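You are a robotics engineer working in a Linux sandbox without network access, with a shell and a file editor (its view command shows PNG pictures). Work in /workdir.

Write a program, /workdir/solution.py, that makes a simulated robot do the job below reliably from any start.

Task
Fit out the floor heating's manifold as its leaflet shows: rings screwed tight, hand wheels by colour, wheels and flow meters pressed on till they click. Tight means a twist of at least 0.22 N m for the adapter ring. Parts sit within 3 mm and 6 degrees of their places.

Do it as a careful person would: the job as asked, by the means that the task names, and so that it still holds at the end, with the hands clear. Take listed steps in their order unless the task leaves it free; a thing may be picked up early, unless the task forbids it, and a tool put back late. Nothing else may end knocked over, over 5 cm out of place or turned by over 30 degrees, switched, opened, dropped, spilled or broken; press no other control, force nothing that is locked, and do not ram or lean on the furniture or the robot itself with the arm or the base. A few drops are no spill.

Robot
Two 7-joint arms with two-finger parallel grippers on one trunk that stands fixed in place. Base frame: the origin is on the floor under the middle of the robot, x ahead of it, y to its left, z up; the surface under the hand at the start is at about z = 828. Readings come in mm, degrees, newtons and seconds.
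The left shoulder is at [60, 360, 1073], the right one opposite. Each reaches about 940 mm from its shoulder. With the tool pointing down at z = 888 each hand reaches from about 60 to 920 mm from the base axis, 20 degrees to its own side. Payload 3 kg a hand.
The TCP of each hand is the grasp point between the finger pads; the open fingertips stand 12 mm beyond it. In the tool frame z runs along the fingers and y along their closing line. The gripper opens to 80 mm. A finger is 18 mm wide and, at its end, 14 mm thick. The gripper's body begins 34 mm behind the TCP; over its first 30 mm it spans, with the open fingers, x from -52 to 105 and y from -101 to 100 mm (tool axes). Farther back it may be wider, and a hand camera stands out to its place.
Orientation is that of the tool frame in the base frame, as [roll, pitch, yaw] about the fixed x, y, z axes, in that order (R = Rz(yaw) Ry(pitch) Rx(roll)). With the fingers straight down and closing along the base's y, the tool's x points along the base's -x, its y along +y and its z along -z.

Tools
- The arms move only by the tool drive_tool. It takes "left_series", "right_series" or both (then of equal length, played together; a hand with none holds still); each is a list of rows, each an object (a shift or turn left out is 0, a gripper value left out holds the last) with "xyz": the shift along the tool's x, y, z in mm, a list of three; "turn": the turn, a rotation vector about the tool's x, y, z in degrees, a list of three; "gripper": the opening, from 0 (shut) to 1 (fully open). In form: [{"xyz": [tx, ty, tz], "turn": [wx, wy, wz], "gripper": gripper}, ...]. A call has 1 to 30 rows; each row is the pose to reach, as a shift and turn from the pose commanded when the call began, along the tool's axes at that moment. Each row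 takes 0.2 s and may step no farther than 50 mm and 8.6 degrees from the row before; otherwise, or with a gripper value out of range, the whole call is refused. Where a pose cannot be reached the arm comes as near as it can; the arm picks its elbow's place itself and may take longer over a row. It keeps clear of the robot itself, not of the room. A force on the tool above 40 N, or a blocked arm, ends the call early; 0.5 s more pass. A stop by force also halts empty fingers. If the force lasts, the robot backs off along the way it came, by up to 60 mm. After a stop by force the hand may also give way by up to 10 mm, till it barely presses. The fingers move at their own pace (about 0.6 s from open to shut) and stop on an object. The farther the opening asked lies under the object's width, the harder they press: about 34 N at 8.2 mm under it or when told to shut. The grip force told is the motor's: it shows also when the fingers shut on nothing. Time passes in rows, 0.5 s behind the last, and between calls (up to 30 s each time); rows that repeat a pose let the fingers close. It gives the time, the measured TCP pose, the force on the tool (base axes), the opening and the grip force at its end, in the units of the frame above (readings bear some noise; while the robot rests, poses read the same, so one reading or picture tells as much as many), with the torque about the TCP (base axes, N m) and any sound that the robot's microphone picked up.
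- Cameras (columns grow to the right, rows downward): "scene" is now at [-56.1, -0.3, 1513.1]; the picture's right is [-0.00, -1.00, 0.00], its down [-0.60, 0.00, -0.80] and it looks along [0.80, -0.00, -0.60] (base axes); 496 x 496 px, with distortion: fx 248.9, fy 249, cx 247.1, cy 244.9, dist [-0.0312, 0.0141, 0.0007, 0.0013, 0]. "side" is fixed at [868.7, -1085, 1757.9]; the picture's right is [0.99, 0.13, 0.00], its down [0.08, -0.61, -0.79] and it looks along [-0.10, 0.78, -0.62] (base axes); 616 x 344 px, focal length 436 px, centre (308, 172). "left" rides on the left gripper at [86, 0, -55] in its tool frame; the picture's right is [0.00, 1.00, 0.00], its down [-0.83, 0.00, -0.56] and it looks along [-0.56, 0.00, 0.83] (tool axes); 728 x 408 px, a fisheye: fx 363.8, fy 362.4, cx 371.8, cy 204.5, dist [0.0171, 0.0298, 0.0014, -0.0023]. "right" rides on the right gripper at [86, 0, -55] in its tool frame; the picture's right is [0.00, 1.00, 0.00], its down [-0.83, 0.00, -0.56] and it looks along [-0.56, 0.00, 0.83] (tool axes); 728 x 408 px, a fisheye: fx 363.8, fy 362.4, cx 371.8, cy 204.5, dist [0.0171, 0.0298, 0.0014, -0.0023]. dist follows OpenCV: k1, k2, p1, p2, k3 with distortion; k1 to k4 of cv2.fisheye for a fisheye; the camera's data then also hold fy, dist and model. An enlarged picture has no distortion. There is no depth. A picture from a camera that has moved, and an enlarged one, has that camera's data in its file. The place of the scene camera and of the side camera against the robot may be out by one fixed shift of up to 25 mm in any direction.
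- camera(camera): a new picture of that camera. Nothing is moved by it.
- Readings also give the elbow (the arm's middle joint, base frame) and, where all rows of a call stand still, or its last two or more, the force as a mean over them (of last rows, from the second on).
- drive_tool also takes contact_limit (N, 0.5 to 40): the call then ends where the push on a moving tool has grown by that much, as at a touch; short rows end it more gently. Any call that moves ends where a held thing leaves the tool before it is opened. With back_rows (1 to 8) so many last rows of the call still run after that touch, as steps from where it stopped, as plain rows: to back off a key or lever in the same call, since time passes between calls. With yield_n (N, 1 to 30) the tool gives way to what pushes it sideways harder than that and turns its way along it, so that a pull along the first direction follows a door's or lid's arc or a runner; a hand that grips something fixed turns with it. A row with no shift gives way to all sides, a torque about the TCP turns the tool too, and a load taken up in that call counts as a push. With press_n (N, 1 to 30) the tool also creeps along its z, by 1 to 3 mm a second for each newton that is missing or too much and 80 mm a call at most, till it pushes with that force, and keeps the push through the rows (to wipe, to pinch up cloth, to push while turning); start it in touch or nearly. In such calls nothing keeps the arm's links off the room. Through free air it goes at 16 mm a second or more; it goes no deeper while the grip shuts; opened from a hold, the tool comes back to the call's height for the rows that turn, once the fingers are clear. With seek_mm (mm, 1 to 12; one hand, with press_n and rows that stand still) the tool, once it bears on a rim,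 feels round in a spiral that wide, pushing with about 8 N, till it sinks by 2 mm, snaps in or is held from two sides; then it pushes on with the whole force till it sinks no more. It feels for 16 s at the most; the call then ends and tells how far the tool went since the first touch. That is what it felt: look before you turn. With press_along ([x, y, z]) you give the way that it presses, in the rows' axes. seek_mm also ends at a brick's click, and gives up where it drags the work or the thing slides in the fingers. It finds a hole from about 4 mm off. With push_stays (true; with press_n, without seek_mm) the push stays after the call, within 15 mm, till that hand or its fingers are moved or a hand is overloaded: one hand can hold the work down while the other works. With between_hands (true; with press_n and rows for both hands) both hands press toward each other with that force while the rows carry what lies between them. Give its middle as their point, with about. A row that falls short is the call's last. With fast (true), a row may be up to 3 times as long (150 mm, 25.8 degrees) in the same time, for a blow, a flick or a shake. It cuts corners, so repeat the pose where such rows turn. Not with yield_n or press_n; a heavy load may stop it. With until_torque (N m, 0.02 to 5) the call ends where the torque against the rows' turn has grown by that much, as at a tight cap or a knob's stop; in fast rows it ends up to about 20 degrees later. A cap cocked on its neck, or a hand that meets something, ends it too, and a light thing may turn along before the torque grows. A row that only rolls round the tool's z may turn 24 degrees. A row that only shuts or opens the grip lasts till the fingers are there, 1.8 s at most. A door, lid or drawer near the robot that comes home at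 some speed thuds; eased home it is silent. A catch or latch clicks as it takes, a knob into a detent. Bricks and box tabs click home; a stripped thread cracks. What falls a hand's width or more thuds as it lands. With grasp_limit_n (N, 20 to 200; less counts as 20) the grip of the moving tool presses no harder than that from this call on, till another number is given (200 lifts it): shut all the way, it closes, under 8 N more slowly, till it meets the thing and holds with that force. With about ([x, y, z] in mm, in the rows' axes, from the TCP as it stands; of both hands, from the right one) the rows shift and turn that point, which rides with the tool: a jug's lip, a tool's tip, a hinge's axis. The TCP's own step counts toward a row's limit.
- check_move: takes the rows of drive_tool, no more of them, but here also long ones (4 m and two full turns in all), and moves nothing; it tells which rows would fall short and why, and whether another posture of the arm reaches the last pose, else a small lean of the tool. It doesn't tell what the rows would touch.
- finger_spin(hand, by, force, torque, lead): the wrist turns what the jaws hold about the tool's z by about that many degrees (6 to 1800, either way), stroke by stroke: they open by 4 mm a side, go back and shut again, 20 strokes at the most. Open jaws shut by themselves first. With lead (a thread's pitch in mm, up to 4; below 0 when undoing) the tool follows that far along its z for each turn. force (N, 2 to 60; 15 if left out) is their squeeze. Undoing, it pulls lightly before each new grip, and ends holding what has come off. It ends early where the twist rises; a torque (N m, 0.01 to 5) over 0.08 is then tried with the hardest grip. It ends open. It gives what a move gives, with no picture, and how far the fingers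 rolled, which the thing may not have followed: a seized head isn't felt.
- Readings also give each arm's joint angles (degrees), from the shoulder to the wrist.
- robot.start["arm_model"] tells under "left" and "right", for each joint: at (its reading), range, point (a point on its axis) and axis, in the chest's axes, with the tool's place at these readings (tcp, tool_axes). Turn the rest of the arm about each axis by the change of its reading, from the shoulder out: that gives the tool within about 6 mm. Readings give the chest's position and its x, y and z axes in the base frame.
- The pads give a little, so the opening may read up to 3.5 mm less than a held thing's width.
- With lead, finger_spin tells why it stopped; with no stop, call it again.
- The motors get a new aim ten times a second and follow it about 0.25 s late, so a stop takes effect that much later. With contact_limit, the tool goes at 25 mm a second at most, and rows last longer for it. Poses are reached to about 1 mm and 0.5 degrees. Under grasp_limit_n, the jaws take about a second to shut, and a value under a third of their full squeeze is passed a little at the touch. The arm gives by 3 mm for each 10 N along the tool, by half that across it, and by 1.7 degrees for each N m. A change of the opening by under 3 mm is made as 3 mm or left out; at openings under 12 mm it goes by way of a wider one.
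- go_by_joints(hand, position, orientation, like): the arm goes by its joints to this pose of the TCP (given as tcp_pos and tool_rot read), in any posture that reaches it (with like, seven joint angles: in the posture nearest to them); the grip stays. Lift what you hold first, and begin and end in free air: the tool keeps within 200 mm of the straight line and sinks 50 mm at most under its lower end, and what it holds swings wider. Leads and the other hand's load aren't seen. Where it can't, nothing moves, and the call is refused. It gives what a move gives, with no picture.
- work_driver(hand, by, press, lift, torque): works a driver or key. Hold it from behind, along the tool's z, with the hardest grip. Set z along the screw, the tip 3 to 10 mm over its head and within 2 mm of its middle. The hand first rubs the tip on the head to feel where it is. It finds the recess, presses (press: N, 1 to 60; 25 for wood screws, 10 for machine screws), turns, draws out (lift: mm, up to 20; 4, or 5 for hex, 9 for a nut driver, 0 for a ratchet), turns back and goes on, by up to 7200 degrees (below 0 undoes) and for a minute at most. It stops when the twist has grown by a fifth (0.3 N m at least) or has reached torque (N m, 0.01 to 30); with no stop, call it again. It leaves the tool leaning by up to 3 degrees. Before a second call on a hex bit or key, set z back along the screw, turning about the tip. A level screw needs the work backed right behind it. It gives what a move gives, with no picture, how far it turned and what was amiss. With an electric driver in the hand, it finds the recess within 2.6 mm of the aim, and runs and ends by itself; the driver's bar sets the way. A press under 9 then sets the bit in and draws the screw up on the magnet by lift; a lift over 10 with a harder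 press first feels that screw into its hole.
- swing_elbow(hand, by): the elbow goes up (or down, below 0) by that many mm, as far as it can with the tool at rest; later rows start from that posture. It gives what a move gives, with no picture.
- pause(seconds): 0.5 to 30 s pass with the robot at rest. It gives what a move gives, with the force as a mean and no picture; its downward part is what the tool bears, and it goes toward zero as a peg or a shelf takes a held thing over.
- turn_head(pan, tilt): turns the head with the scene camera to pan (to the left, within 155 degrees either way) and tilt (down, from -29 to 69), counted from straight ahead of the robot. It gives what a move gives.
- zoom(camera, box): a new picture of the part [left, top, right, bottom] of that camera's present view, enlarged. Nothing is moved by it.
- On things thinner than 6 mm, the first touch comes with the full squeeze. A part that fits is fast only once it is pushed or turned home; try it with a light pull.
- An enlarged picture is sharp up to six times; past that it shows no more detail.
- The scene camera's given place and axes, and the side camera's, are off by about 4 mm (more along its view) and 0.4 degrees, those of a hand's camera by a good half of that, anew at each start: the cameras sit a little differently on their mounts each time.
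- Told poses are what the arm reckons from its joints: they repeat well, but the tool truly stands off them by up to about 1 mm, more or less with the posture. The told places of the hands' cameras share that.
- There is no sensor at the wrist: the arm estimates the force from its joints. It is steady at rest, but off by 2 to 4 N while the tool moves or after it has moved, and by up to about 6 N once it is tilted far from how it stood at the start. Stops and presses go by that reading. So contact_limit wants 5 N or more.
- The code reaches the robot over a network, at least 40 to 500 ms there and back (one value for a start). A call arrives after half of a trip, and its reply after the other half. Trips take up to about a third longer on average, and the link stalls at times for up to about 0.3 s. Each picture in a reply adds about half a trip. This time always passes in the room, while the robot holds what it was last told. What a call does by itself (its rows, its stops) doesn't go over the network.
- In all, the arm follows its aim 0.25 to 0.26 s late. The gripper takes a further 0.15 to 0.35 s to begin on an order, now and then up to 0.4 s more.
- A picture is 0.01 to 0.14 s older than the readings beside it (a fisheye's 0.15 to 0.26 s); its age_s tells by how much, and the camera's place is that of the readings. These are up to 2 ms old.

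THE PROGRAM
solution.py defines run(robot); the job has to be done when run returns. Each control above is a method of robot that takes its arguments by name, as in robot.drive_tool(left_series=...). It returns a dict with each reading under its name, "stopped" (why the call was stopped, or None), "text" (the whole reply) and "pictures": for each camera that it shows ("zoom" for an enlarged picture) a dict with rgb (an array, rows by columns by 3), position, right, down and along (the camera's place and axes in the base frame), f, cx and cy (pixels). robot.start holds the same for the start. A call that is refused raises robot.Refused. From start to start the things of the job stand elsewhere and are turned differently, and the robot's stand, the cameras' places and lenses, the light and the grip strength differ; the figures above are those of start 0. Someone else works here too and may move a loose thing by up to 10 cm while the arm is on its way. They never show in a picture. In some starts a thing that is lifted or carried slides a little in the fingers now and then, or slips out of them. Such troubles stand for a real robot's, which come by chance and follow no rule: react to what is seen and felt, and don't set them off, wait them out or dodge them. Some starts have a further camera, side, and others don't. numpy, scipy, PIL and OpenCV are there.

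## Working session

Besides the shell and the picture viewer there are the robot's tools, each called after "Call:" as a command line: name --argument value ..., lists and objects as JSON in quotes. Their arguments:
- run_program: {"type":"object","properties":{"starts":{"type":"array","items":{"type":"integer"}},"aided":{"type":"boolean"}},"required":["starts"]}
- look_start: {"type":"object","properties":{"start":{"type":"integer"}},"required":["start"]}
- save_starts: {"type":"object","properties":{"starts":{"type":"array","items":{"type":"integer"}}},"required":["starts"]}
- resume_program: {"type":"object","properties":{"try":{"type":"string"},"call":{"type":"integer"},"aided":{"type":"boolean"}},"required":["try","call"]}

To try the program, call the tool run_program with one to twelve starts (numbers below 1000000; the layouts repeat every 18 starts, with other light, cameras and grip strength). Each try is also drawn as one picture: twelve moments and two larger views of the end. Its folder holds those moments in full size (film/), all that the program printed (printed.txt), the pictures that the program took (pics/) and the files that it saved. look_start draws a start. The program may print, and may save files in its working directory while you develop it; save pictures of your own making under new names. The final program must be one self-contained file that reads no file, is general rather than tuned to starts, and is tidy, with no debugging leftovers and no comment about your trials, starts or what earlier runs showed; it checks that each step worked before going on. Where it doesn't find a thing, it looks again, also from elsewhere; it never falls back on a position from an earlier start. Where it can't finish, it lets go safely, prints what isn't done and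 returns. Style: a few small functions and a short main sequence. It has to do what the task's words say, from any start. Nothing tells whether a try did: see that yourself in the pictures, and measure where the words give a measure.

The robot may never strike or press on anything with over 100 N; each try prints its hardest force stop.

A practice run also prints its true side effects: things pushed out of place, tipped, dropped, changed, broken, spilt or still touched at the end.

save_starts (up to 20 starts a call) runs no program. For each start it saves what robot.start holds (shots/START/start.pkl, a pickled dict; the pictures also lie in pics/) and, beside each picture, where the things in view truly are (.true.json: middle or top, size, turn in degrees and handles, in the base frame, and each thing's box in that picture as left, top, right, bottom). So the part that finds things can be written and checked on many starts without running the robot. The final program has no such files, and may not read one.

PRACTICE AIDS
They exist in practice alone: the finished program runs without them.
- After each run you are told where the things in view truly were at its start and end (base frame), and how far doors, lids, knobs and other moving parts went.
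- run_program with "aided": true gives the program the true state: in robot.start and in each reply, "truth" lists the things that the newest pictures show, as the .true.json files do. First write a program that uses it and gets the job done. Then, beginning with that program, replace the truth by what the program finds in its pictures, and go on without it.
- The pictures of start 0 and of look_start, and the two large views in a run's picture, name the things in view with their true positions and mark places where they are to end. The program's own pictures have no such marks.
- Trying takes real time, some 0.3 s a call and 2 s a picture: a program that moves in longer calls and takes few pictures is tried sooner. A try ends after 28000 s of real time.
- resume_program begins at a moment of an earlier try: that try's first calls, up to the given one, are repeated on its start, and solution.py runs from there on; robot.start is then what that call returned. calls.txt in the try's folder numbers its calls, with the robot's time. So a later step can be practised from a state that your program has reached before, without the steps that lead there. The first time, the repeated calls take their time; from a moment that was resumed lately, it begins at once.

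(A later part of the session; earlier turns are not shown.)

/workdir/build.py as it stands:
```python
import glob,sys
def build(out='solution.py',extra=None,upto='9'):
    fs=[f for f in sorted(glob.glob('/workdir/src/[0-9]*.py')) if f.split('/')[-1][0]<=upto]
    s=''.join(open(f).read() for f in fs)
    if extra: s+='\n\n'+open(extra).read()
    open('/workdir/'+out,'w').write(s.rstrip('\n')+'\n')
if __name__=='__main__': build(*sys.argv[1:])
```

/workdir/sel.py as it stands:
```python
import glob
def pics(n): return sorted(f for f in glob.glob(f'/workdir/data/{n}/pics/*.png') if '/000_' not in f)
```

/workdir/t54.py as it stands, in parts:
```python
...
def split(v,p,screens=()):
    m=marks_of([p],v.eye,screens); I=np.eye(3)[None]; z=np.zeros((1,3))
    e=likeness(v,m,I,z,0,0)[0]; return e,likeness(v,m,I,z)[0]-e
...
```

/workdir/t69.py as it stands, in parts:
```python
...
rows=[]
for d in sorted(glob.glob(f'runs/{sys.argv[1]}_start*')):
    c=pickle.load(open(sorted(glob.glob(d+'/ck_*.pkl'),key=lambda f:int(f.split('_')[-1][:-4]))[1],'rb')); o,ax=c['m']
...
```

Call:
run_program --starts '[231,232,220,225,226,228,229,230,233,234,235,236]'

```text
start 231: the program ran to its end; ended at 701 s after 385 calls; force stops 0; side effects: none; picture: runs/048_start231/film.png
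truly, at the start (base frame, mm): heating manifold middle [694.0, -83.0, 868.0], turned -87.0 degrees; valve insert middle [716.0, 350.0, 852.0], turned 66.0 degrees; valve insert middle [737.0, 125.0, 852.0], turned 68.0 degrees; valve insert middle [727.0, 226.0, 852.0], turned -92.0 degrees; valve insert middle [799.0, 250.0, 852.0], turned 14.0 degrees; adapter ring middle [654.0, 330.0, 840.0], turned -83.0 degrees; red hand wheel middle [648.0, -312.0, 852.0], turned -84.0 degrees; flow meter middle [762.0, -440.0, 863.0], turned -84.0 degrees; adapter ring middle [662.0, 267.0, 840.0], turned -83.0 degrees; yellow hand wheel middle [732.0, -382.0, 852.0], turned -92.0 degrees; flow meter middle [775.0, -506.0, 844.0], turned -174.0 degrees; adapter ring middle [651.0, 201.0, 840.0], turned -17.0 degrees; green hand wheel middle [656.0, -385.0, 852.0], turned -84.0 degrees; flow meter middle [635.0, -434.0, 844.0], turned 113.0 degrees; adapter ring middle [679.0, 140.0, 840.0], turned -83.0 degrees; blue hand wheel middle [713.0, -300.0, 852.0], turned 162.0 degrees
truly, at the end (base frame, mm): heating manifold middle [694.0, -83.0, 868.0], turned -87.0 degrees; valve insert middle [734.0, -50.0, 908.0], turned 10.0 degrees; valve insert middle [731.0, 72.0, 840.0], turned -43.0 degrees; valve insert middle [741.0, -173.0, 908.0], turned -118.0 degrees; valve insert middle [737.0, -111.0, 908.0], turned -16.0 degrees; adapter ring middle [654.0, 330.0, 840.0], turned -83.0 degrees; red hand wheel middle [648.0, -312.0, 852.0], turned -84.0 degrees; flow meter middle [762.0, -440.0, 863.0], turned -84.0 degrees; adapter ring middle [662.0, 267.0, 840.0], turned -83.0 degrees; yellow hand wheel middle [732.0, -382.0, 852.0], turned -92.0 degrees; flow meter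 middle [775.0, -506.0, 844.0], turned -174.0 degrees; adapter ring middle [651.0, 201.0, 840.0], turned -17.0 degrees; green hand wheel middle [656.0, -385.0, 852.0], turned -84.0 degrees; flow meter middle [635.0, -434.0, 844.0], turned 113.0 degrees; adapter ring middle [679.0, 140.0, 840.0], turned -83.0 degrees; blue hand wheel middle [713.0, -300.0, 852.0], turned 162.0 degrees
Mishap: the valve insert has slipped out of the fingers.
Mishap: no valve insert is to be found.
Mishap: no valve insert is to be found.
Mishap: no valve insert is to be found.
Mishap: no valve insert is to be found.
Mishap: no valve insert is to be found.
Mishap: no valve insert is to be found.
Mishap: no valve insert is to be found.
Mishap: the valve insert is no longer where it was.
Mishap: no valve insert is to be found.
Stopped, because no valve insert is to be found. Not done: valve insert at station 1, adapter ring at station 4, adapter ring at station 3, adapter ring at station 2, adapter ring at station 1, tightening at station 1, tightening at station 2, tightening at station 3, tightening at station 4, red hand wheel at station 1, yellow hand wheel at station 2, green hand wheel at station 3, blue hand wheel at station 4, flow meter at station 1, flow meter at station 2, flow meter at station 3, flow meter at station 4.

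start 232: the program ran to its end; ended at 1281 s after 775 calls; force stops 1, the hardest at 40 N; side effects: none; picture: runs/048_start232/film.png
truly, at the start (base frame, mm): heating manifold middle [790.0, 77.0, 868.0], turned -98.0 degrees; valve insert middle [840.0, 485.0, 852.0], turned -156.0 degrees; valve insert middle [767.0, 475.0, 852.0], turned 175.0 degrees; valve insert middle [843.0, 385.0, 852.0], turned 108.0 degrees; valve insert middle [852.0, 294.0, 852.0], turned -124.0 degrees; adapter ring middle [717.0, 511.0, 840.0], turned -89.0 degrees; red hand wheel middle [699.0, -157.0, 852.0], turned -92.0 degrees; flow meter middle [816.0, -324.0, 844.0], turned -161.0 degrees; adapter ring middle [722.0, 434.0, 840.0], turned -89.0 degrees; yellow hand wheel middle [795.0, -226.0, 852.0], turned 44.0 degrees; flow meter middle [772.0, -368.0, 863.0], turned 24.0 degrees; adapter ring middle [723.0, 370.0, 840.0], turned -89.0 degrees; green hand wheel middle [695.0, -230.0, 852.0], turned -92.0 degrees; flow meter middle [723.0, -296.0, 863.0], turned -92.0 degrees; adapter ring middle [723.0, 306.0, 840.0], turned -89.0 degrees; blue hand wheel middle [802.0, -161.0, 852.0], turned -92.0 degrees
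truly, at the end (base frame, mm): heating manifold middle [750.0, 81.0, 868.0], turned -98.0 degrees; valve insert middle [805.0, 167.0, 908.0], turned -131.0 degrees; valve insert middle [795.0, 106.0, 908.0], turned 164.0 degrees; valve insert middle [778.0, -17.0, 908.0], turned 86.0 degrees; valve insert middle [786.0, 45.0, 908.0], turned -146.0 degrees; adapter ring middle [805.0, 167.0, 908.0], turned 148.0 degrees; red hand wheel middle [805.0, 167.0, 927.0], turned 43.0 degrees; flow meter middle [701.0, -5.0, 909.0], turned -113.0 degrees; adapter ring middle [787.0, 45.0, 908.0], turned -117.0 degrees; yellow hand wheel middle [796.0, 106.0, 927.0], turned 144.0 degrees; flow meter middle [719.0, 117.0, 909.0], turned 44.0 degrees; adapter ring middle [778.0, -17.0, 908.0], turned -128.0 degrees; green hand wheel middle [787.0, 45.0, 927.0], turned -52.0 degrees; flow meter middle [710.0, 56.0, 909.0], turned -73.0 degrees; adapter ring middle [796.0, 106.0, 908.0], turned -49.0 degrees; blue hand wheel middle [778.0, -17.0, 927.0], turned -87.0 degrees

start 220: the program ran to its end; ended at 1519 s after 869 calls; force stops 0; side effects: none; picture: runs/048_start220/film.png
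truly, at the start (base frame, mm): heating manifold middle [698.0, 78.0, 868.0], turned -90.0 degrees; valve insert middle [738.0, 453.0, 852.0], turned 51.0 degrees; valve insert middle [673.0, 406.0, 852.0], turned -31.0 degrees; valve insert middle [751.0, 317.0, 852.0], turned 59.0 degrees; valve insert middle [712.0, 294.0, 852.0], turned -90.0 degrees; adapter ring middle [661.0, 480.0, 840.0], turned -62.0 degrees; red hand wheel middle [615.0, -146.0, 852.0], turned -90.0 degrees; flow meter middle [747.0, -302.0, 844.0], turned -11.0 degrees; adapter ring middle [618.0, 421.0, 840.0], turned -90.0 degrees; yellow hand wheel middle [718.0, -220.0, 852.0], turned -90.0 degrees; flow meter middle [716.0, -349.0, 844.0], turned 65.0 degrees; adapter ring middle [619.0, 357.0, 840.0], turned -90.0 degrees; green hand wheel middle [614.0, -219.0, 852.0], turned -90.0 degrees; flow meter middle [586.0, -278.0, 844.0], turned 116.0 degrees; adapter ring middle [656.0, 296.0, 840.0], turned -179.0 degrees; blue hand wheel middle [719.0, -147.0, 852.0], turned -90.0 degrees
truly, at the end (base frame, mm): heating manifold middle [697.0, 79.0, 868.0], turned -90.0 degrees; valve insert middle [739.0, 171.0, 908.0], turned 129.0 degrees; valve insert middle [739.0, 47.0, 908.0], turned -53.0 degrees; valve insert middle [738.0, -14.0, 908.0], turned 38.0 degrees; valve insert middle [739.0, 109.0, 908.0], turned -102.0 degrees; adapter ring middle [739.0, 171.0, 908.0], turned 172.0 degrees; red hand wheel middle [739.0, 171.0, 927.0], turned -51.0 degrees; flow meter middle [660.0, -14.0, 909.0], turned 141.0 degrees; adapter ring middle [738.0, 47.0, 908.0], turned -121.0 degrees; yellow hand wheel middle [739.0, 109.0, 927.0], turned -51.0 degrees; flow meter middle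 [660.0, 48.0, 909.0], turned -179.0 degrees; adapter ring middle [738.0, -15.0, 908.0], turned -117.0 degrees; green hand wheel middle [738.0, 47.0, 927.0], turned -61.0 degrees; flow meter middle [661.0, 110.0, 909.0], turned -148.0 degrees; adapter ring middle [739.0, 109.0, 908.0], turned -148.0 degrees; blue hand wheel middle [738.0, -15.0, 927.0], turned -62.0 degrees
Mishap: the valve insert is no longer where it was.
Mishap: the fingers have not got the valve insert.

start 225: the program ran to its end; ended at 1301 s after 833 calls; force stops 0; side effects: none; picture: runs/048_start225/film.png
truly, at the start (base frame, mm): heating manifold middle [732.0, -74.0, 868.0], turned -88.0 degrees; valve insert middle [805.0, 221.0, 852.0], turned -4.0 degrees; valve insert middle [724.0, 155.0, 852.0], turned 82.0 degrees; valve insert middle [632.0, 181.0, 852.0], turned -170.0 degrees; valve insert middle [723.0, 208.0, 852.0], turned 85.0 degrees; adapter ring middle [657.0, 334.0, 840.0], turned -83.0 degrees; red hand wheel middle [656.0, -311.0, 852.0], turned -87.0 degrees; flow meter middle [796.0, -432.0, 844.0], turned -85.0 degrees; adapter ring middle [665.0, 271.0, 840.0], turned -83.0 degrees; yellow hand wheel middle [763.0, -380.0, 852.0], turned -87.0 degrees; flow meter middle [723.0, -468.0, 844.0], turned -172.0 degrees; adapter ring middle [672.0, 207.0, 840.0], turned -83.0 degrees; green hand wheel middle [660.0, -384.0, 852.0], turned -87.0 degrees; flow meter middle [670.0, -453.0, 844.0], turned -85.0 degrees; adapter ring middle [680.0, 144.0, 840.0], turned -83.0 degrees; blue hand wheel middle [760.0, -307.0, 852.0], turned -87.0 degrees
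truly, at the end (base frame, mm): heating manifold middle [730.0, -74.0, 868.0], turned -88.0 degrees; valve insert middle [769.0, 21.0, 908.0], turned -12.0 degrees; valve insert middle [773.0, -103.0, 908.0], turned 79.0 degrees; valve insert middle [771.0, -41.0, 908.0], turned -179.0 degrees; valve insert middle [775.0, -165.0, 908.0], turned 66.0 degrees; adapter ring middle [769.0, 21.0, 908.0], turned -69.0 degrees; red hand wheel middle [769.0, 21.0, 927.0], turned -55.0 degrees; flow meter middle [695.0, -106.0, 909.0], turned -179.0 degrees; adapter ring middle [775.0, -165.0, 908.0], turned 104.0 degrees; yellow hand wheel middle [771.0, -41.0, 927.0], turned -21.0 degrees; flow meter middle [697.0, -168.0, 909.0], turned 30.0 degrees; adapter ring middle [773.0, -103.0, 908.0], turned -109.0 degrees; green hand wheel middle [773.0, -103.0, 927.0], turned -22.0 degrees; flow meter middle [693.0, -44.0, 909.0], turned -173.0 degrees; adapter ring middle [771.0, -41.0, 908.0], turned -66.0 degrees; blue hand wheel middle [775.0, -165.0, 927.0], turned -47.0 degrees
Mishap: the flow meter has slipped out of the fingers.

start 226: the program ran to its end; ended at 1182 s after 715 calls; force stops 0; side effects: none; picture: runs/048_start226/film.png
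truly, at the start (base frame, mm): heating manifold middle [716.0, -69.0, 868.0], turned -92.0 degrees; valve insert middle [709.0, 298.0, 852.0], turned 116.0 degrees; valve insert middle [725.0, 146.0, 852.0], turned -11.0 degrees; valve insert middle [794.0, 245.0, 852.0], turned -68.0 degrees; valve insert middle [715.0, 211.0, 852.0], turned -38.0 degrees; adapter ring middle [655.0, 340.0, 840.0], turned -86.0 degrees; red hand wheel middle [680.0, -301.0, 852.0], turned -7.0 degrees; flow meter middle [793.0, -464.0, 844.0], turned -129.0 degrees; adapter ring middle [639.0, 274.0, 840.0], turned -58.0 degrees; yellow hand wheel middle [776.0, -373.0, 852.0], turned -94.0 degrees; flow meter middle [734.0, -488.0, 863.0], turned -94.0 degrees; adapter ring middle [664.0, 212.0, 840.0], turned -86.0 degrees; green hand wheel middle [695.0, -363.0, 852.0], turned 76.0 degrees; flow meter middle [698.0, -432.0, 863.0], turned -94.0 degrees; adapter ring middle [647.0, 158.0, 840.0], turned -22.0 degrees; blue hand wheel middle [782.0, -300.0, 852.0], turned -94.0 degrees
truly, at the end (base frame, mm): heating manifold middle [713.0, -69.0, 868.0], turned -94.0 degrees; valve insert middle [752.0, -103.0, 908.0], turned 94.0 degrees; valve insert middle [748.0, -165.0, 908.0], turned -41.0 degrees; valve insert middle [761.0, 21.0, 908.0], turned -90.0 degrees; valve insert middle [757.0, -42.0, 908.0], turned -48.0 degrees; adapter ring middle [757.0, -41.0, 908.0], turned 167.0 degrees; red hand wheel middle [761.0, 20.0, 927.0], turned 37.0 degrees; flow meter middle [670.0, -160.0, 909.0], turned -126.0 degrees; adapter ring middle [748.0, -165.0, 908.0], turned -122.0 degrees; yellow hand wheel middle [757.0, -41.0, 927.0], turned -89.0 degrees; flow meter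 middle [674.0, -98.0, 909.0], turned -71.0 degrees; adapter ring middle [752.0, -103.0, 908.0], turned -164.0 degrees; green hand wheel middle [752.0, -103.0, 927.0], turned 142.0 degrees; flow meter middle [683.0, 26.0, 909.0], turned -75.0 degrees; adapter ring middle [761.0, 20.0, 908.0], turned -38.0 degrees; blue hand wheel middle [748.0, -165.0, 927.0], turned -64.0 degrees

start 228: the program ran to its end; ended at 1351 s after 779 calls; force stops 0; side effects: none; picture: runs/048_start228/film.png
truly, at the start (base frame, mm): heating manifold middle [789.0, -10.0, 868.0], turned -92.0 degrees; valve insert middle [797.0, 314.0, 852.0], turned 161.0 degrees; valve insert middle [770.0, 366.0, 852.0], turned -25.0 degrees; valve insert middle [824.0, 364.0, 852.0], turned 148.0 degrees; valve insert middle [827.0, 187.0, 852.0], turned -77.0 degrees; adapter ring middle [719.0, 396.0, 840.0], turned -90.0 degrees; red hand wheel middle [729.0, -260.0, 852.0], turned 124.0 degrees; flow meter middle [845.0, -412.0, 844.0], turned 92.0 degrees; adapter ring middle [719.0, 332.0, 840.0], turned -90.0 degrees; yellow hand wheel middle [811.0, -322.0, 852.0], turned -88.0 degrees; flow meter middle [763.0, -450.0, 863.0], turned 84.0 degrees; adapter ring middle [719.0, 268.0, 840.0], turned -90.0 degrees; green hand wheel middle [707.0, -327.0, 852.0], turned -88.0 degrees; flow meter middle [740.0, -390.0, 863.0], turned -88.0 degrees; adapter ring middle [719.0, 204.0, 840.0], turned -90.0 degrees; blue hand wheel middle [808.0, -249.0, 852.0], turned -88.0 degrees
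truly, at the end (base frame, mm): heating manifold middle [745.0, -9.0, 868.0], turned -94.0 degrees; valve insert middle [788.0, 19.0, 908.0], turned 141.0 degrees; valve insert middle [784.0, -43.0, 908.0], turned -46.0 degrees; valve insert middle [781.0, -105.0, 908.0], turned 128.0 degrees; valve insert middle [793.0, 81.0, 908.0], turned -99.0 degrees; adapter ring middle [789.0, 19.0, 908.0], turned -60.0 degrees; red hand wheel middle [793.0, 81.0, 927.0], turned 120.0 degrees; flow meter middle [703.0, -100.0, 909.0], turned -135.0 degrees; adapter ring middle [781.0, -105.0, 908.0], turned -132.0 degrees; yellow hand wheel middle [789.0, 19.0, 927.0], turned -73.0 degrees; flow meter middle [707.0, -38.0, 909.0], turned 102.0 degrees; adapter ring middle [785.0, -43.0, 908.0], turned -140.0 degrees; green hand wheel middle [785.0, -43.0, 927.0], turned -48.0 degrees; flow meter middle [715.0, 86.0, 909.0], turned -67.0 degrees; adapter ring middle [793.0, 81.0, 908.0], turned -52.0 degrees; blue hand wheel middle [781.0, -105.0, 927.0], turned -52.0 degrees
Mishap: the fingers have not got the blue hand wheel.

start 229: the program ran to its end; ended at 1110 s after 741 calls; force stops 0; side effects: none; picture: runs/048_start229/film.png
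truly, at the start (base frame, mm): heating manifold middle [651.0, 122.0, 868.0], turned -92.0 degrees; valve insert middle [735.0, 572.0, 852.0], turned 133.0 degrees; valve insert middle [745.0, 357.0, 852.0], turned -110.0 degrees; valve insert middle [676.0, 441.0, 852.0], turned 143.0 degrees; valve insert middle [689.0, 359.0, 852.0], turned -46.0 degrees; adapter ring middle [650.0, 549.0, 840.0], turned 137.0 degrees; red hand wheel middle [615.0, -107.0, 852.0], turned -88.0 degrees; flow meter middle [702.0, -230.0, 844.0], turned 107.0 degrees; adapter ring middle [620.0, 480.0, 840.0], turned -86.0 degrees; yellow hand wheel middle [722.0, -175.0, 852.0], turned -88.0 degrees; flow meter middle [693.0, -295.0, 863.0], turned -88.0 degrees; adapter ring middle [624.0, 417.0, 840.0], turned -86.0 degrees; green hand wheel middle [601.0, -180.0, 852.0], turned 167.0 degrees; flow meter middle [651.0, -243.0, 863.0], turned -88.0 degrees; adapter ring middle [628.0, 353.0, 840.0], turned -86.0 degrees; blue hand wheel middle [680.0, -102.0, 852.0], turned -153.0 degrees
truly, at the end (base frame, mm): heating manifold middle [650.0, 121.0, 868.0], turned -93.0 degrees; valve insert middle [697.0, 212.0, 908.0], turned -177.0 degrees; valve insert middle [694.0, 150.0, 908.0], turned -111.0 degrees; valve insert middle [691.0, 88.0, 908.0], turned 130.0 degrees; valve insert middle [688.0, 26.0, 908.0], turned -66.0 degrees; adapter ring middle [697.0, 212.0, 908.0], turned 14.0 degrees; red hand wheel middle [697.0, 212.0, 927.0], turned -82.0 degrees; flow meter middle [610.0, 30.0, 909.0], turned -129.0 degrees; adapter ring middle [688.0, 26.0, 908.0], turned -140.0 degrees; yellow hand wheel middle [694.0, 150.0, 927.0], turned -108.0 degrees; flow meter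 middle [619.0, 216.0, 909.0], turned -57.0 degrees; adapter ring middle [691.0, 88.0, 908.0], turned -146.0 degrees; green hand wheel middle [691.0, 88.0, 927.0], turned -166.0 degrees; flow meter middle [613.0, 92.0, 909.0], turned -71.0 degrees; adapter ring middle [694.0, 150.0, 908.0], turned -57.0 degrees; blue hand wheel middle [688.0, 26.0, 927.0], turned -138.0 degrees
Mishap: the adapter ring is no longer where it was.

start 230: the program ran to its end; ended at 1413 s after 817 calls; force stops 0; side effects: none; picture: runs/048_start230/film.png
truly, at the start (base frame, mm): heating manifold middle [808.0, -67.0, 868.0], turned -91.0 degrees; valve insert middle [851.0, 338.0, 852.0], turned 84.0 degrees; valve insert middle [785.0, 166.0, 852.0], turned -33.0 degrees; valve insert middle [683.0, 200.0, 852.0], turned 70.0 degrees; valve insert middle [858.0, 132.0, 852.0], turned 54.0 degrees; adapter ring middle [710.0, 358.0, 840.0], turned -56.0 degrees; red hand wheel middle [715.0, -303.0, 852.0], turned -86.0 degrees; flow meter middle [825.0, -411.0, 844.0], turned 139.0 degrees; adapter ring middle [728.0, 285.0, 840.0], turned -91.0 degrees; yellow hand wheel middle [813.0, -360.0, 852.0], turned -175.0 degrees; flow meter middle [827.0, -499.0, 844.0], turned 143.0 degrees; adapter ring middle [770.0, 232.0, 840.0], turned 9.0 degrees; green hand wheel middle [720.0, -376.0, 852.0], turned -86.0 degrees; flow meter middle [714.0, -453.0, 844.0], turned 109.0 degrees; adapter ring middle [726.0, 157.0, 840.0], turned -91.0 degrees; blue hand wheel middle [787.0, -298.0, 852.0], turned 158.0 degrees
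truly, at the end (base frame, mm): heating manifold middle [769.0, -67.0, 868.0], turned -92.0 degrees; valve insert middle [812.0, -38.0, 908.0], turned 62.0 degrees; valve insert middle [809.0, -100.0, 908.0], turned -40.0 degrees; valve insert middle [807.0, -161.0, 908.0], turned -175.0 degrees; valve insert middle [815.0, 24.0, 908.0], turned 31.0 degrees; adapter ring middle [815.0, 24.0, 908.0], turned 64.0 degrees; red hand wheel middle [815.0, 24.0, 927.0], turned -67.0 degrees; flow meter middle [732.0, -97.0, 909.0], turned -116.0 degrees; adapter ring middle [807.0, -162.0, 908.0], turned 127.0 degrees; yellow hand wheel middle [812.0, -38.0, 927.0], turned -99.0 degrees; flow meter middle [729.0, -159.0, 909.0], turned 178.0 degrees; adapter ring middle [812.0, -38.0, 908.0], turned -5.0 degrees; green hand wheel middle [810.0, -100.0, 927.0], turned -47.0 degrees; flow meter middle [734.0, -35.0, 909.0], turned -131.0 degrees; adapter ring middle [810.0, -100.0, 908.0], turned -36.0 degrees; blue hand wheel middle [807.0, -162.0, 927.0], turned -162.0 degrees

start 233: the program ran to its end; ended at 1338 s after 761 calls; force stops 0; side effects: none; picture: runs/048_start233/film.png
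truly, at the start (base frame, mm): heating manifold middle [695.0, 80.0, 868.0], turned -79.0 degrees; valve insert middle [568.0, 378.0, 852.0], turned -138.0 degrees; valve insert middle [665.0, 301.0, 852.0], turned -40.0 degrees; valve insert middle [741.0, 458.0, 852.0], turned -163.0 degrees; valve insert middle [739.0, 313.0, 852.0], turned -44.0 degrees; adapter ring middle [575.0, 502.0, 840.0], turned 118.0 degrees; red hand wheel middle [646.0, -156.0, 852.0], turned 60.0 degrees; flow meter middle [741.0, -297.0, 844.0], turned 81.0 degrees; adapter ring middle [608.0, 438.0, 840.0], turned -91.0 degrees; yellow hand wheel middle [722.0, -221.0, 852.0], turned -85.0 degrees; flow meter middle [699.0, -341.0, 863.0], turned -85.0 degrees; adapter ring middle [636.0, 368.0, 840.0], turned -138.0 degrees; green hand wheel middle [636.0, -233.0, 852.0], turned 158.0 degrees; flow meter middle [654.0, -292.0, 863.0], turned -85.0 degrees; adapter ring middle [605.0, 310.0, 840.0], turned -91.0 degrees; blue hand wheel middle [716.0, -148.0, 852.0], turned -85.0 degrees
truly, at the end (base frame, mm): heating manifold middle [692.0, 81.0, 868.0], turned -79.0 degrees; valve insert middle [751.0, -3.0, 908.0], turned -158.0 degrees; valve insert middle [739.0, 58.0, 908.0], turned -61.0 degrees; valve insert middle [717.0, 180.0, 908.0], turned -124.0 degrees; valve insert middle [728.0, 119.0, 908.0], turned -43.0 degrees; adapter ring middle [717.0, 180.0, 908.0], turned 1.0 degrees; red hand wheel middle [717.0, 180.0, 927.0], turned 78.0 degrees; flow meter middle [674.0, -17.0, 909.0], turned -129.0 degrees; adapter ring middle [739.0, 58.0, 908.0], turned -134.0 degrees; yellow hand wheel middle [728.0, 119.0, 927.0], turned -59.0 degrees; flow meter middle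 [640.0, 166.0, 909.0], turned -54.0 degrees; adapter ring middle [751.0, -3.0, 908.0], turned 176.0 degrees; green hand wheel middle [739.0, 58.0, 927.0], turned -139.0 degrees; flow meter middle [651.0, 105.0, 909.0], turned -54.0 degrees; adapter ring middle [728.0, 119.0, 908.0], turned -49.0 degrees; blue hand wheel middle [751.0, -3.0, 927.0], turned -126.0 degrees

start 234: the program ran to its end; ended at 1385 s after 851 calls; force stops 0; side effects: none; picture: runs/048_start234/film.png
truly, at the start (base frame, mm): heating manifold middle [711.0, -13.0, 868.0], turned -91.0 degrees; valve insert middle [662.0, 281.0, 852.0], turned 93.0 degrees; valve insert middle [724.0, 333.0, 852.0], turned -8.0 degrees; valve insert middle [746.0, 276.0, 852.0], turned 138.0 degrees; valve insert middle [656.0, 356.0, 852.0], turned 167.0 degrees; adapter ring middle [606.0, 396.0, 840.0], turned -87.0 degrees; red hand wheel middle [626.0, -242.0, 852.0], turned 3.0 degrees; flow meter middle [707.0, -403.0, 863.0], turned -98.0 degrees; adapter ring middle [610.0, 332.0, 840.0], turned -87.0 degrees; yellow hand wheel middle [720.0, -340.0, 852.0], turned -98.0 degrees; flow meter middle [727.0, -457.0, 844.0], turned -114.0 degrees; adapter ring middle [613.0, 268.0, 840.0], turned -87.0 degrees; green hand wheel middle [604.0, -333.0, 852.0], turned -81.0 degrees; flow meter middle [659.0, -389.0, 844.0], turned 113.0 degrees; adapter ring middle [641.0, 211.0, 840.0], turned -2.0 degrees; blue hand wheel middle [731.0, -267.0, 852.0], turned -98.0 degrees
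truly, at the end (base frame, mm): heating manifold middle [710.0, -13.0, 868.0], turned -92.0 degrees; valve insert middle [753.0, 16.0, 908.0], turned 73.0 degrees; valve insert middle [749.0, -108.0, 908.0], turned -30.0 degrees; valve insert middle [751.0, -46.0, 908.0], turned 117.0 degrees; valve insert middle [755.0, 78.0, 908.0], turned -155.0 degrees; adapter ring middle [755.0, 78.0, 908.0], turned 176.0 degrees; red hand wheel middle [755.0, 78.0, 927.0], turned 22.0 degrees; flow meter middle [677.0, 81.0, 909.0], turned -81.0 degrees; adapter ring middle [749.0, -108.0, 908.0], turned -128.0 degrees; yellow hand wheel middle [753.0, 16.0, 927.0], turned -93.0 degrees; flow meter middle [671.0, -105.0, 909.0], turned -127.0 degrees; adapter ring middle [751.0, -46.0, 908.0], turned -136.0 degrees; green hand wheel middle [751.0, -46.0, 927.0], turned -55.0 degrees; flow meter middle [675.0, 19.0, 909.0], turned -169.0 degrees; adapter ring middle [753.0, 16.0, 908.0], turned 10.0 degrees; blue hand wheel middle [749.0, -108.0, 927.0], turned -57.0 degrees
Mishap: the flow meter has slipped out of the fingers.

start 235: the program ran to its end; ended at 1259 s after 788 calls; force stops 0; side effects: none; picture: runs/048_start235/film.png
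truly, at the start (base frame, mm): heating manifold middle [701.0, 22.0, 868.0], turned -91.0 degrees; valve insert middle [721.0, 345.0, 852.0], turned -85.0 degrees; valve insert middle [784.0, 424.0, 852.0], turned 34.0 degrees; valve insert middle [724.0, 291.0, 852.0], turned 83.0 degrees; valve insert middle [808.0, 281.0, 852.0], turned -153.0 degrees; adapter ring middle [673.0, 444.0, 840.0], turned -87.0 degrees; red hand wheel middle [665.0, -208.0, 852.0], turned 123.0 degrees; flow meter middle [741.0, -319.0, 844.0], turned 70.0 degrees; adapter ring middle [676.0, 380.0, 840.0], turned -87.0 degrees; yellow hand wheel middle [756.0, -271.0, 852.0], turned -85.0 degrees; flow meter middle [697.0, -393.0, 844.0], turned -175.0 degrees; adapter ring middle [679.0, 316.0, 840.0], turned -87.0 degrees; green hand wheel middle [653.0, -279.0, 852.0], turned -85.0 degrees; flow meter middle [688.0, -342.0, 863.0], turned -85.0 degrees; adapter ring middle [682.0, 252.0, 840.0], turned -87.0 degrees; blue hand wheel middle [734.0, -197.0, 852.0], turned 8.0 degrees
truly, at the end (base frame, mm): heating manifold middle [699.0, 21.0, 868.0], turned -92.0 degrees; valve insert middle [738.0, -73.0, 908.0], turned -105.0 degrees; valve insert middle [740.0, -11.0, 908.0], turned 13.0 degrees; valve insert middle [742.0, 51.0, 908.0], turned 62.0 degrees; valve insert middle [745.0, 112.0, 908.0], turned -164.0 degrees; adapter ring middle [745.0, 113.0, 908.0], turned 177.0 degrees; red hand wheel middle [745.0, 113.0, 927.0], turned 117.0 degrees; flow meter middle [664.0, 54.0, 909.0], turned -170.0 degrees; adapter ring middle [738.0, -73.0, 908.0], turned -126.0 degrees; yellow hand wheel middle [742.0, 51.0, 927.0], turned 14.0 degrees; flow meter middle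 [662.0, -8.0, 909.0], turned -128.0 degrees; adapter ring middle [740.0, -11.0, 908.0], turned -125.0 degrees; green hand wheel middle [740.0, -11.0, 927.0], turned -46.0 degrees; flow meter middle [667.0, 116.0, 909.0], turned -54.0 degrees; adapter ring middle [742.0, 51.0, 908.0], turned -65.0 degrees; blue hand wheel middle [738.0, -73.0, 927.0], turned 11.0 degrees

start 236: the program ran to its end; ended at 1205 s after 751 calls; force stops 0; side effects: none; picture: runs/048_start236/film.png
truly, at the start (base frame, mm): heating manifold middle [782.0, -80.0, 868.0], turned -92.0 degrees; valve insert middle [781.0, 328.0, 852.0], turned 116.0 degrees; valve insert middle [853.0, 158.0, 852.0], turned 46.0 degrees; valve insert middle [775.0, 208.0, 852.0], turned 152.0 degrees; valve insert middle [789.0, 138.0, 852.0], turned -88.0 degrees; adapter ring middle [694.0, 346.0, 840.0], turned -152.0 degrees; red hand wheel middle [716.0, -312.0, 852.0], turned 104.0 degrees; flow meter middle [844.0, -440.0, 844.0], turned 127.0 degrees; adapter ring middle [769.0, 278.0, 840.0], turned 77.0 degrees; yellow hand wheel middle [819.0, -375.0, 852.0], turned -91.0 degrees; flow meter middle [784.0, -492.0, 863.0], turned -91.0 degrees; adapter ring middle [702.0, 227.0, 840.0], turned 61.0 degrees; green hand wheel middle [700.0, -382.0, 852.0], turned 4.0 degrees; flow meter middle [744.0, -439.0, 863.0], turned -91.0 degrees; adapter ring middle [724.0, 150.0, 840.0], turned -89.0 degrees; blue hand wheel middle [790.0, -293.0, 852.0], turned -39.0 degrees
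truly, at the end (base frame, mm): heating manifold middle [742.0, -79.0, 868.0], turned -94.0 degrees; valve insert middle [790.0, 11.0, 908.0], turned 36.0 degrees; valve insert middle [781.0, -112.0, 908.0], turned 27.0 degrees; valve insert middle [785.0, -51.0, 908.0], turned 143.0 degrees; valve insert middle [777.0, -174.0, 908.0], turned -117.0 degrees; adapter ring middle [790.0, 11.0, 908.0], turned 97.0 degrees; red hand wheel middle [790.0, 11.0, 927.0], turned 101.0 degrees; flow meter middle [700.0, -169.0, 909.0], turned -169.0 degrees; adapter ring middle [782.0, -112.0, 908.0], turned 33.0 degrees; yellow hand wheel middle [786.0, -51.0, 927.0], turned -50.0 degrees; flow meter middle [704.0, -107.0, 909.0], turned -69.0 degrees; adapter ring middle [778.0, -174.0, 908.0], turned -13.0 degrees; green hand wheel middle [782.0, -112.0, 927.0], turned 58.0 degrees; flow meter middle [712.0, 16.0, 909.0], turned -71.0 degrees; adapter ring middle [786.0, -51.0, 908.0], turned -43.0 degrees; blue hand wheel middle [778.0, -174.0, 927.0], turned 15.0 degrees
```

```bash
cd /workdir && ls && ls runs | tail -20 && ls runs/048_start231 && cat runs/048_start231/printed.txt && tail -30 runs/048_start231/calls.txt
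```

```text
S.py
__pycache__
build.py
chk.py
clean.py
cstat.py
data
dev.py
e1.py
e10.py
e11.py
e12.py
e2.py
e3.py
e4.py
e5.py
e6.py
e7.py
e8.py
e9.py
ed.py
exp.py
final_045.py
fix.pkl
fix2.pkl
held.pkl
held_all.pkl
held_res0.pkl
held_res1.pkl
kin.py
lg.py
lint.py
log.py
lying_all.pkl
mont.py
mot.py
o1.txt
o17a.txt
o17b.txt
o2.txt
o33a.txt
o33b.txt
o71a.txt
o71b.txt
obs.pkl
opt.json
pics
plane.py
res_insert.pkl
res_meter.pkl
res_ring.pkl
res_wheel.pkl
runs
sel.py
shots
solution.py
src
src_bak_035
src_bak_037
src_bak_039
src_bak_042
src_bak_044
src_bak_045
start0
step.py
t1.py
t10.py
t11.py
t12.py
t13.py
t14.py
t15.py
t16.py
t17.py
t18.py
t19.py
t2.py
t20.py
t21.py
t22.py
t23.py
t24.py
t25.py
t26.py
t27.py
t28.py
t29.py
t3.py
t30.py
t31.py
t32.py
t33.py
t34.py
t35.py
t36.py
t37.py
t38.py
t39.py
t4.py
t40.py
t41.py
t42.py
t43.py
t44.py
t45.py
t46.py
t47.py
t48.py
t49.py
t5.py
t50.py
t51.py
t52.py
t53.py
t54.py
t55.py
t6.py
t60.py
t61.py
t62.py
t63.py
t64.py
t65.py
t66.py
t67.py
t68.py
t69.py
t7.py
t70.py
t71.py
t8.py
t9.py
tab.py
top.py
trays.pkl
viz.py
045_start217
045_start224
045_start271828
045_start314159
045_start577215
045_start693147
046_start577215
047_start213
048_start220
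048_start225
048_start226
048_start228
048_start229
048_start230
048_start231
048_start232
048_start233
048_start234
048_start235
048_start236
calls.txt
film
film.png
pics
printed.txt
solution.py
Mishap: the valve insert has slipped out of the fingers.
Mishap: no valve insert is to be found.
Mishap: no valve insert is to be found.
Mishap: no valve insert is to be found.
Mishap: no valve insert is to be found.
Mishap: no valve insert is to be found.
Mishap: no valve insert is to be found.
Mishap: no valve insert is to be found.
Mishap: the valve insert is no longer where it was.
Mishap: no valve insert is to be found.
Stopped, because no valve insert is to be found. Not done: valve insert at station 1, adapter ring at station 4, adapter ring at station 3, adapter ring at station 2, adapter ring at station 1, tightening at station 1, tightening at station 2, tightening at station 3, tightening at station 4, red hand wheel at station 1, yellow hand wheel at station 2, green hand wheel at station 3, blue hand wheel at station 4, flow meter at station 1, flow meter at station 2, flow meter at station 3, flow meter at station 4.
356 642.1 s camera
357 644.4 s drive_tool
358 644.7 s camera
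359 650.1 s drive_tool
360 650.4 s camera
361 652.0 s drive_tool
362 656.2 s drive_tool
363 656.5 s camera
364 659.7 s drive_tool
365 660.0 s camera
366 663.1 s drive_tool
367 663.4 s camera
368 666.7 s drive_tool
369 667.1 s camera
370 671.5 s drive_tool
371 671.8 s camera
372 674.6 s drive_tool
373 675.0 s camera
374 679.6 s drive_tool
375 680.0 s camera
376 683.8 s drive_tool
377 684.1 s camera
378 687.5 s drive_tool
379 687.8 s camera
380 691.0 s drive_tool
381 691.4 s camera
382 695.5 s drive_tool
383 695.8 s camera
384 697.4 s drive_tool
385 701.2 s drive_tool
```

```bash
cd /workdir && cat viz.py && wc -l src/*
```

```text
import build; build.build('S.py')
from S import *
from dev import load
import S as _S
class View(_S.View):
    def __init__(s,p,fix=np.zeros(3)): super().__init__(p); s.mount(fix)
    def mount(s,fix):
        fix=np.r_[fix,0,0,0]; axes=np.array([s.picture[k] for k in ('right','down','along')],float)
        s.eye=np.asarray(s.picture['position'],float)+fix[:3]@axes; s.axes=rotation(fix[3:6])@axes
from sel import pics
import json,time
from PIL import Image
def truth(n): return json.load(open(f'/workdir/data/{n}/truth.json'))
def overlay(view,things,centre=None,half=60,size=300,gain=True,txt=''):
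    im=view.rgb.copy()
    if centre is None: u0,v0,k=0,0,size/728; W,H=size,int(408*k)
    else:
        u,v=view.pixels(np.array(centre,float)); r=half*view.picture['f']/np.linalg.norm(centre-view.eye); k=size/(2*r); u0,v0=u-r,v-r; W=H=size
    im=cv2.warpAffine(im,np.array([[k,0,-k*u0],[0,k,-k*v0]]),(W,H),flags=cv2.INTER_CUBIC)
    im=(np.clip(im,0,1)**(.7 if gain else 1)*255).astype(np.uint8)
    for t in things:
        P=outline(t,view.eye)[:,:3] if isinstance(t,Part) else t
        for a,b in (view.pixels(P)-[u0,v0])*k:
            if 0<=a<W and 0<=b<H: cv2.circle(im,(int(a*16),int(b*16)),12,(0,255,255),-1,cv2.LINE_AA,4)
    for i,l in enumerate(txt.split('\n')): cv2.putText(im,l,(3,12+12*i),0,.4,(255,255,0))
    return im
def sheet(ims,cols,out='/workdir/pics/z.png'):
    h,w=max(i.shape[0] for i in ims),max(i.shape[1] for i in ims)
    W=np.zeros((h*((len(ims)+cols-1)//cols),w*cols,3),np.uint8)
    for k,i in enumerate(ims): W[k//cols*h:k//cols*h+i.shape[0],k%cols*w:k%cols*w+i.shape[1]]=i
    Image.fromarray(W).save(out)
np.set_printoptions(precision=2,suppress=True,linewidth=170)
import pickle
FIX=pickle.load(open('/workdir/fix.pkl','rb'))
def cview(n,k):
    f=pics(n)[k]; return View(load(f),FIX[n,'L' if 'left' in f else 'R'][:6])
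import glob
def picmap(run):
    calls=[int(l.split()[0]) for l in open(f'/workdir/runs/{run}/calls.txt') if 'camera' in l]
    fs=sorted([f for f in glob.glob(f'/workdir/runs/{run}/pics/*.png') if not f.split('/')[-1].startswith('000')],key=lambda f:int(f.split('/')[-1].split('_')[0]))
    return dict(zip(calls[::-1],fs[::-1]))
def crops(run,calls,box=(250,130,500,330),cols=4,w=400,gamma=1):
    m=picmap(run); ims=[]
    for c in calls:
        im=Image.open(m[c]).convert('RGB').crop(box); im=np.array(im.resize((w,int(w*im.height/im.width)),Image.BICUBIC))
        im=((im/255)**gamma*255).astype(np.uint8)
        cv2.putText(im,str(c),(3,14),0,.5,(255,255,0)); ims.append(im)
    sheet(ims,cols)
def ckfix(run):
    f=sorted(glob.glob(f'/workdir/runs/{run}/ck_*.pkl'))[0]; return pickle.load(open(f,'rb'))
def rview(run,call,_c={}):
    if run not in _c: _c[run]=(picmap(run),ckfix(run))
    m,c=_c[run]; f=m[call]; return View(load(f),c['fix']['left' if 'left' in f else 'right'])
def hand_of(view):
    p=view.picture; cam=np.array([p['right'],p['down'],p['along']],float).T
    mount=np.array([[0,1,0],[-0.829,0,-0.559],[-0.559,0,0.829]]).T
    ax=Rotation.from_matrix(cam@mount.T).as_matrix(); return Pose(np.array(p['position'])-ax@[86,0,-55],ax)
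def hview(run,call,width):
    v=rview(run,call); h=hand_of(v)
    for sign,o in itertools.product((-1,1),(PAD,FINGER)):
        v.hide(np.array([h.place(x,sign*(width/2+y),z) for x in (-9.5,9.5) for y,z in o]))
    return v,h
  260 src/1_base.py
  262 src/2_vision.py
  131 src/3_find.py
  250 src/4_arm.py
  299 src/5_plan.py
  435 src/6_job.py
 1637 total
```

```bash
cd /workdir && cat > t72.py <<'EOF'
import glob,sys,numpy as np,cv2
from PIL import Image
runs=sorted(glob.glob(f'runs/{sys.argv[1]}_start*'))
ims=[]
for r in runs:
    fs=sorted([f for f in glob.glob(r+'/pics/*.png') if not f.split('/')[-1].startswith('000')],key=lambda f:int(f.split('/')[-1].split('_')[0]))
    im=Image.open(fs[-1]).convert('RGB').crop((130,20,610,320)).resize((520,325),Image.BICUBIC)
    a=np.array(im); cv2.putText(a,r.split('start')[1],(3,16),0,.6,(255,255,0),2); ims.append(a)
cols=3
h,w=ims[0].shape[:2]
W=np.zeros((h*((len(ims)+cols-1)//cols),w*cols,3),np.uint8)
for k,i in enumerate(ims): W[k//cols*h:k//cols*h+h,k%cols*w:k%cols*w+w]=i
Image.fromarray(W).save('pics/z.png')
EOF
python3 t72.py 048; ls runs/048_start231/film; ls runs/048_start231/pics | wc -l
```

```text
00_0s.png
01_26s.png
02_65s.png
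03_87s.png
04_126s.png
05_161s.png
06_226s.png
07_283s.png
08_394s.png
09_487s.png
10_642s.png
11_701s.png
312
```

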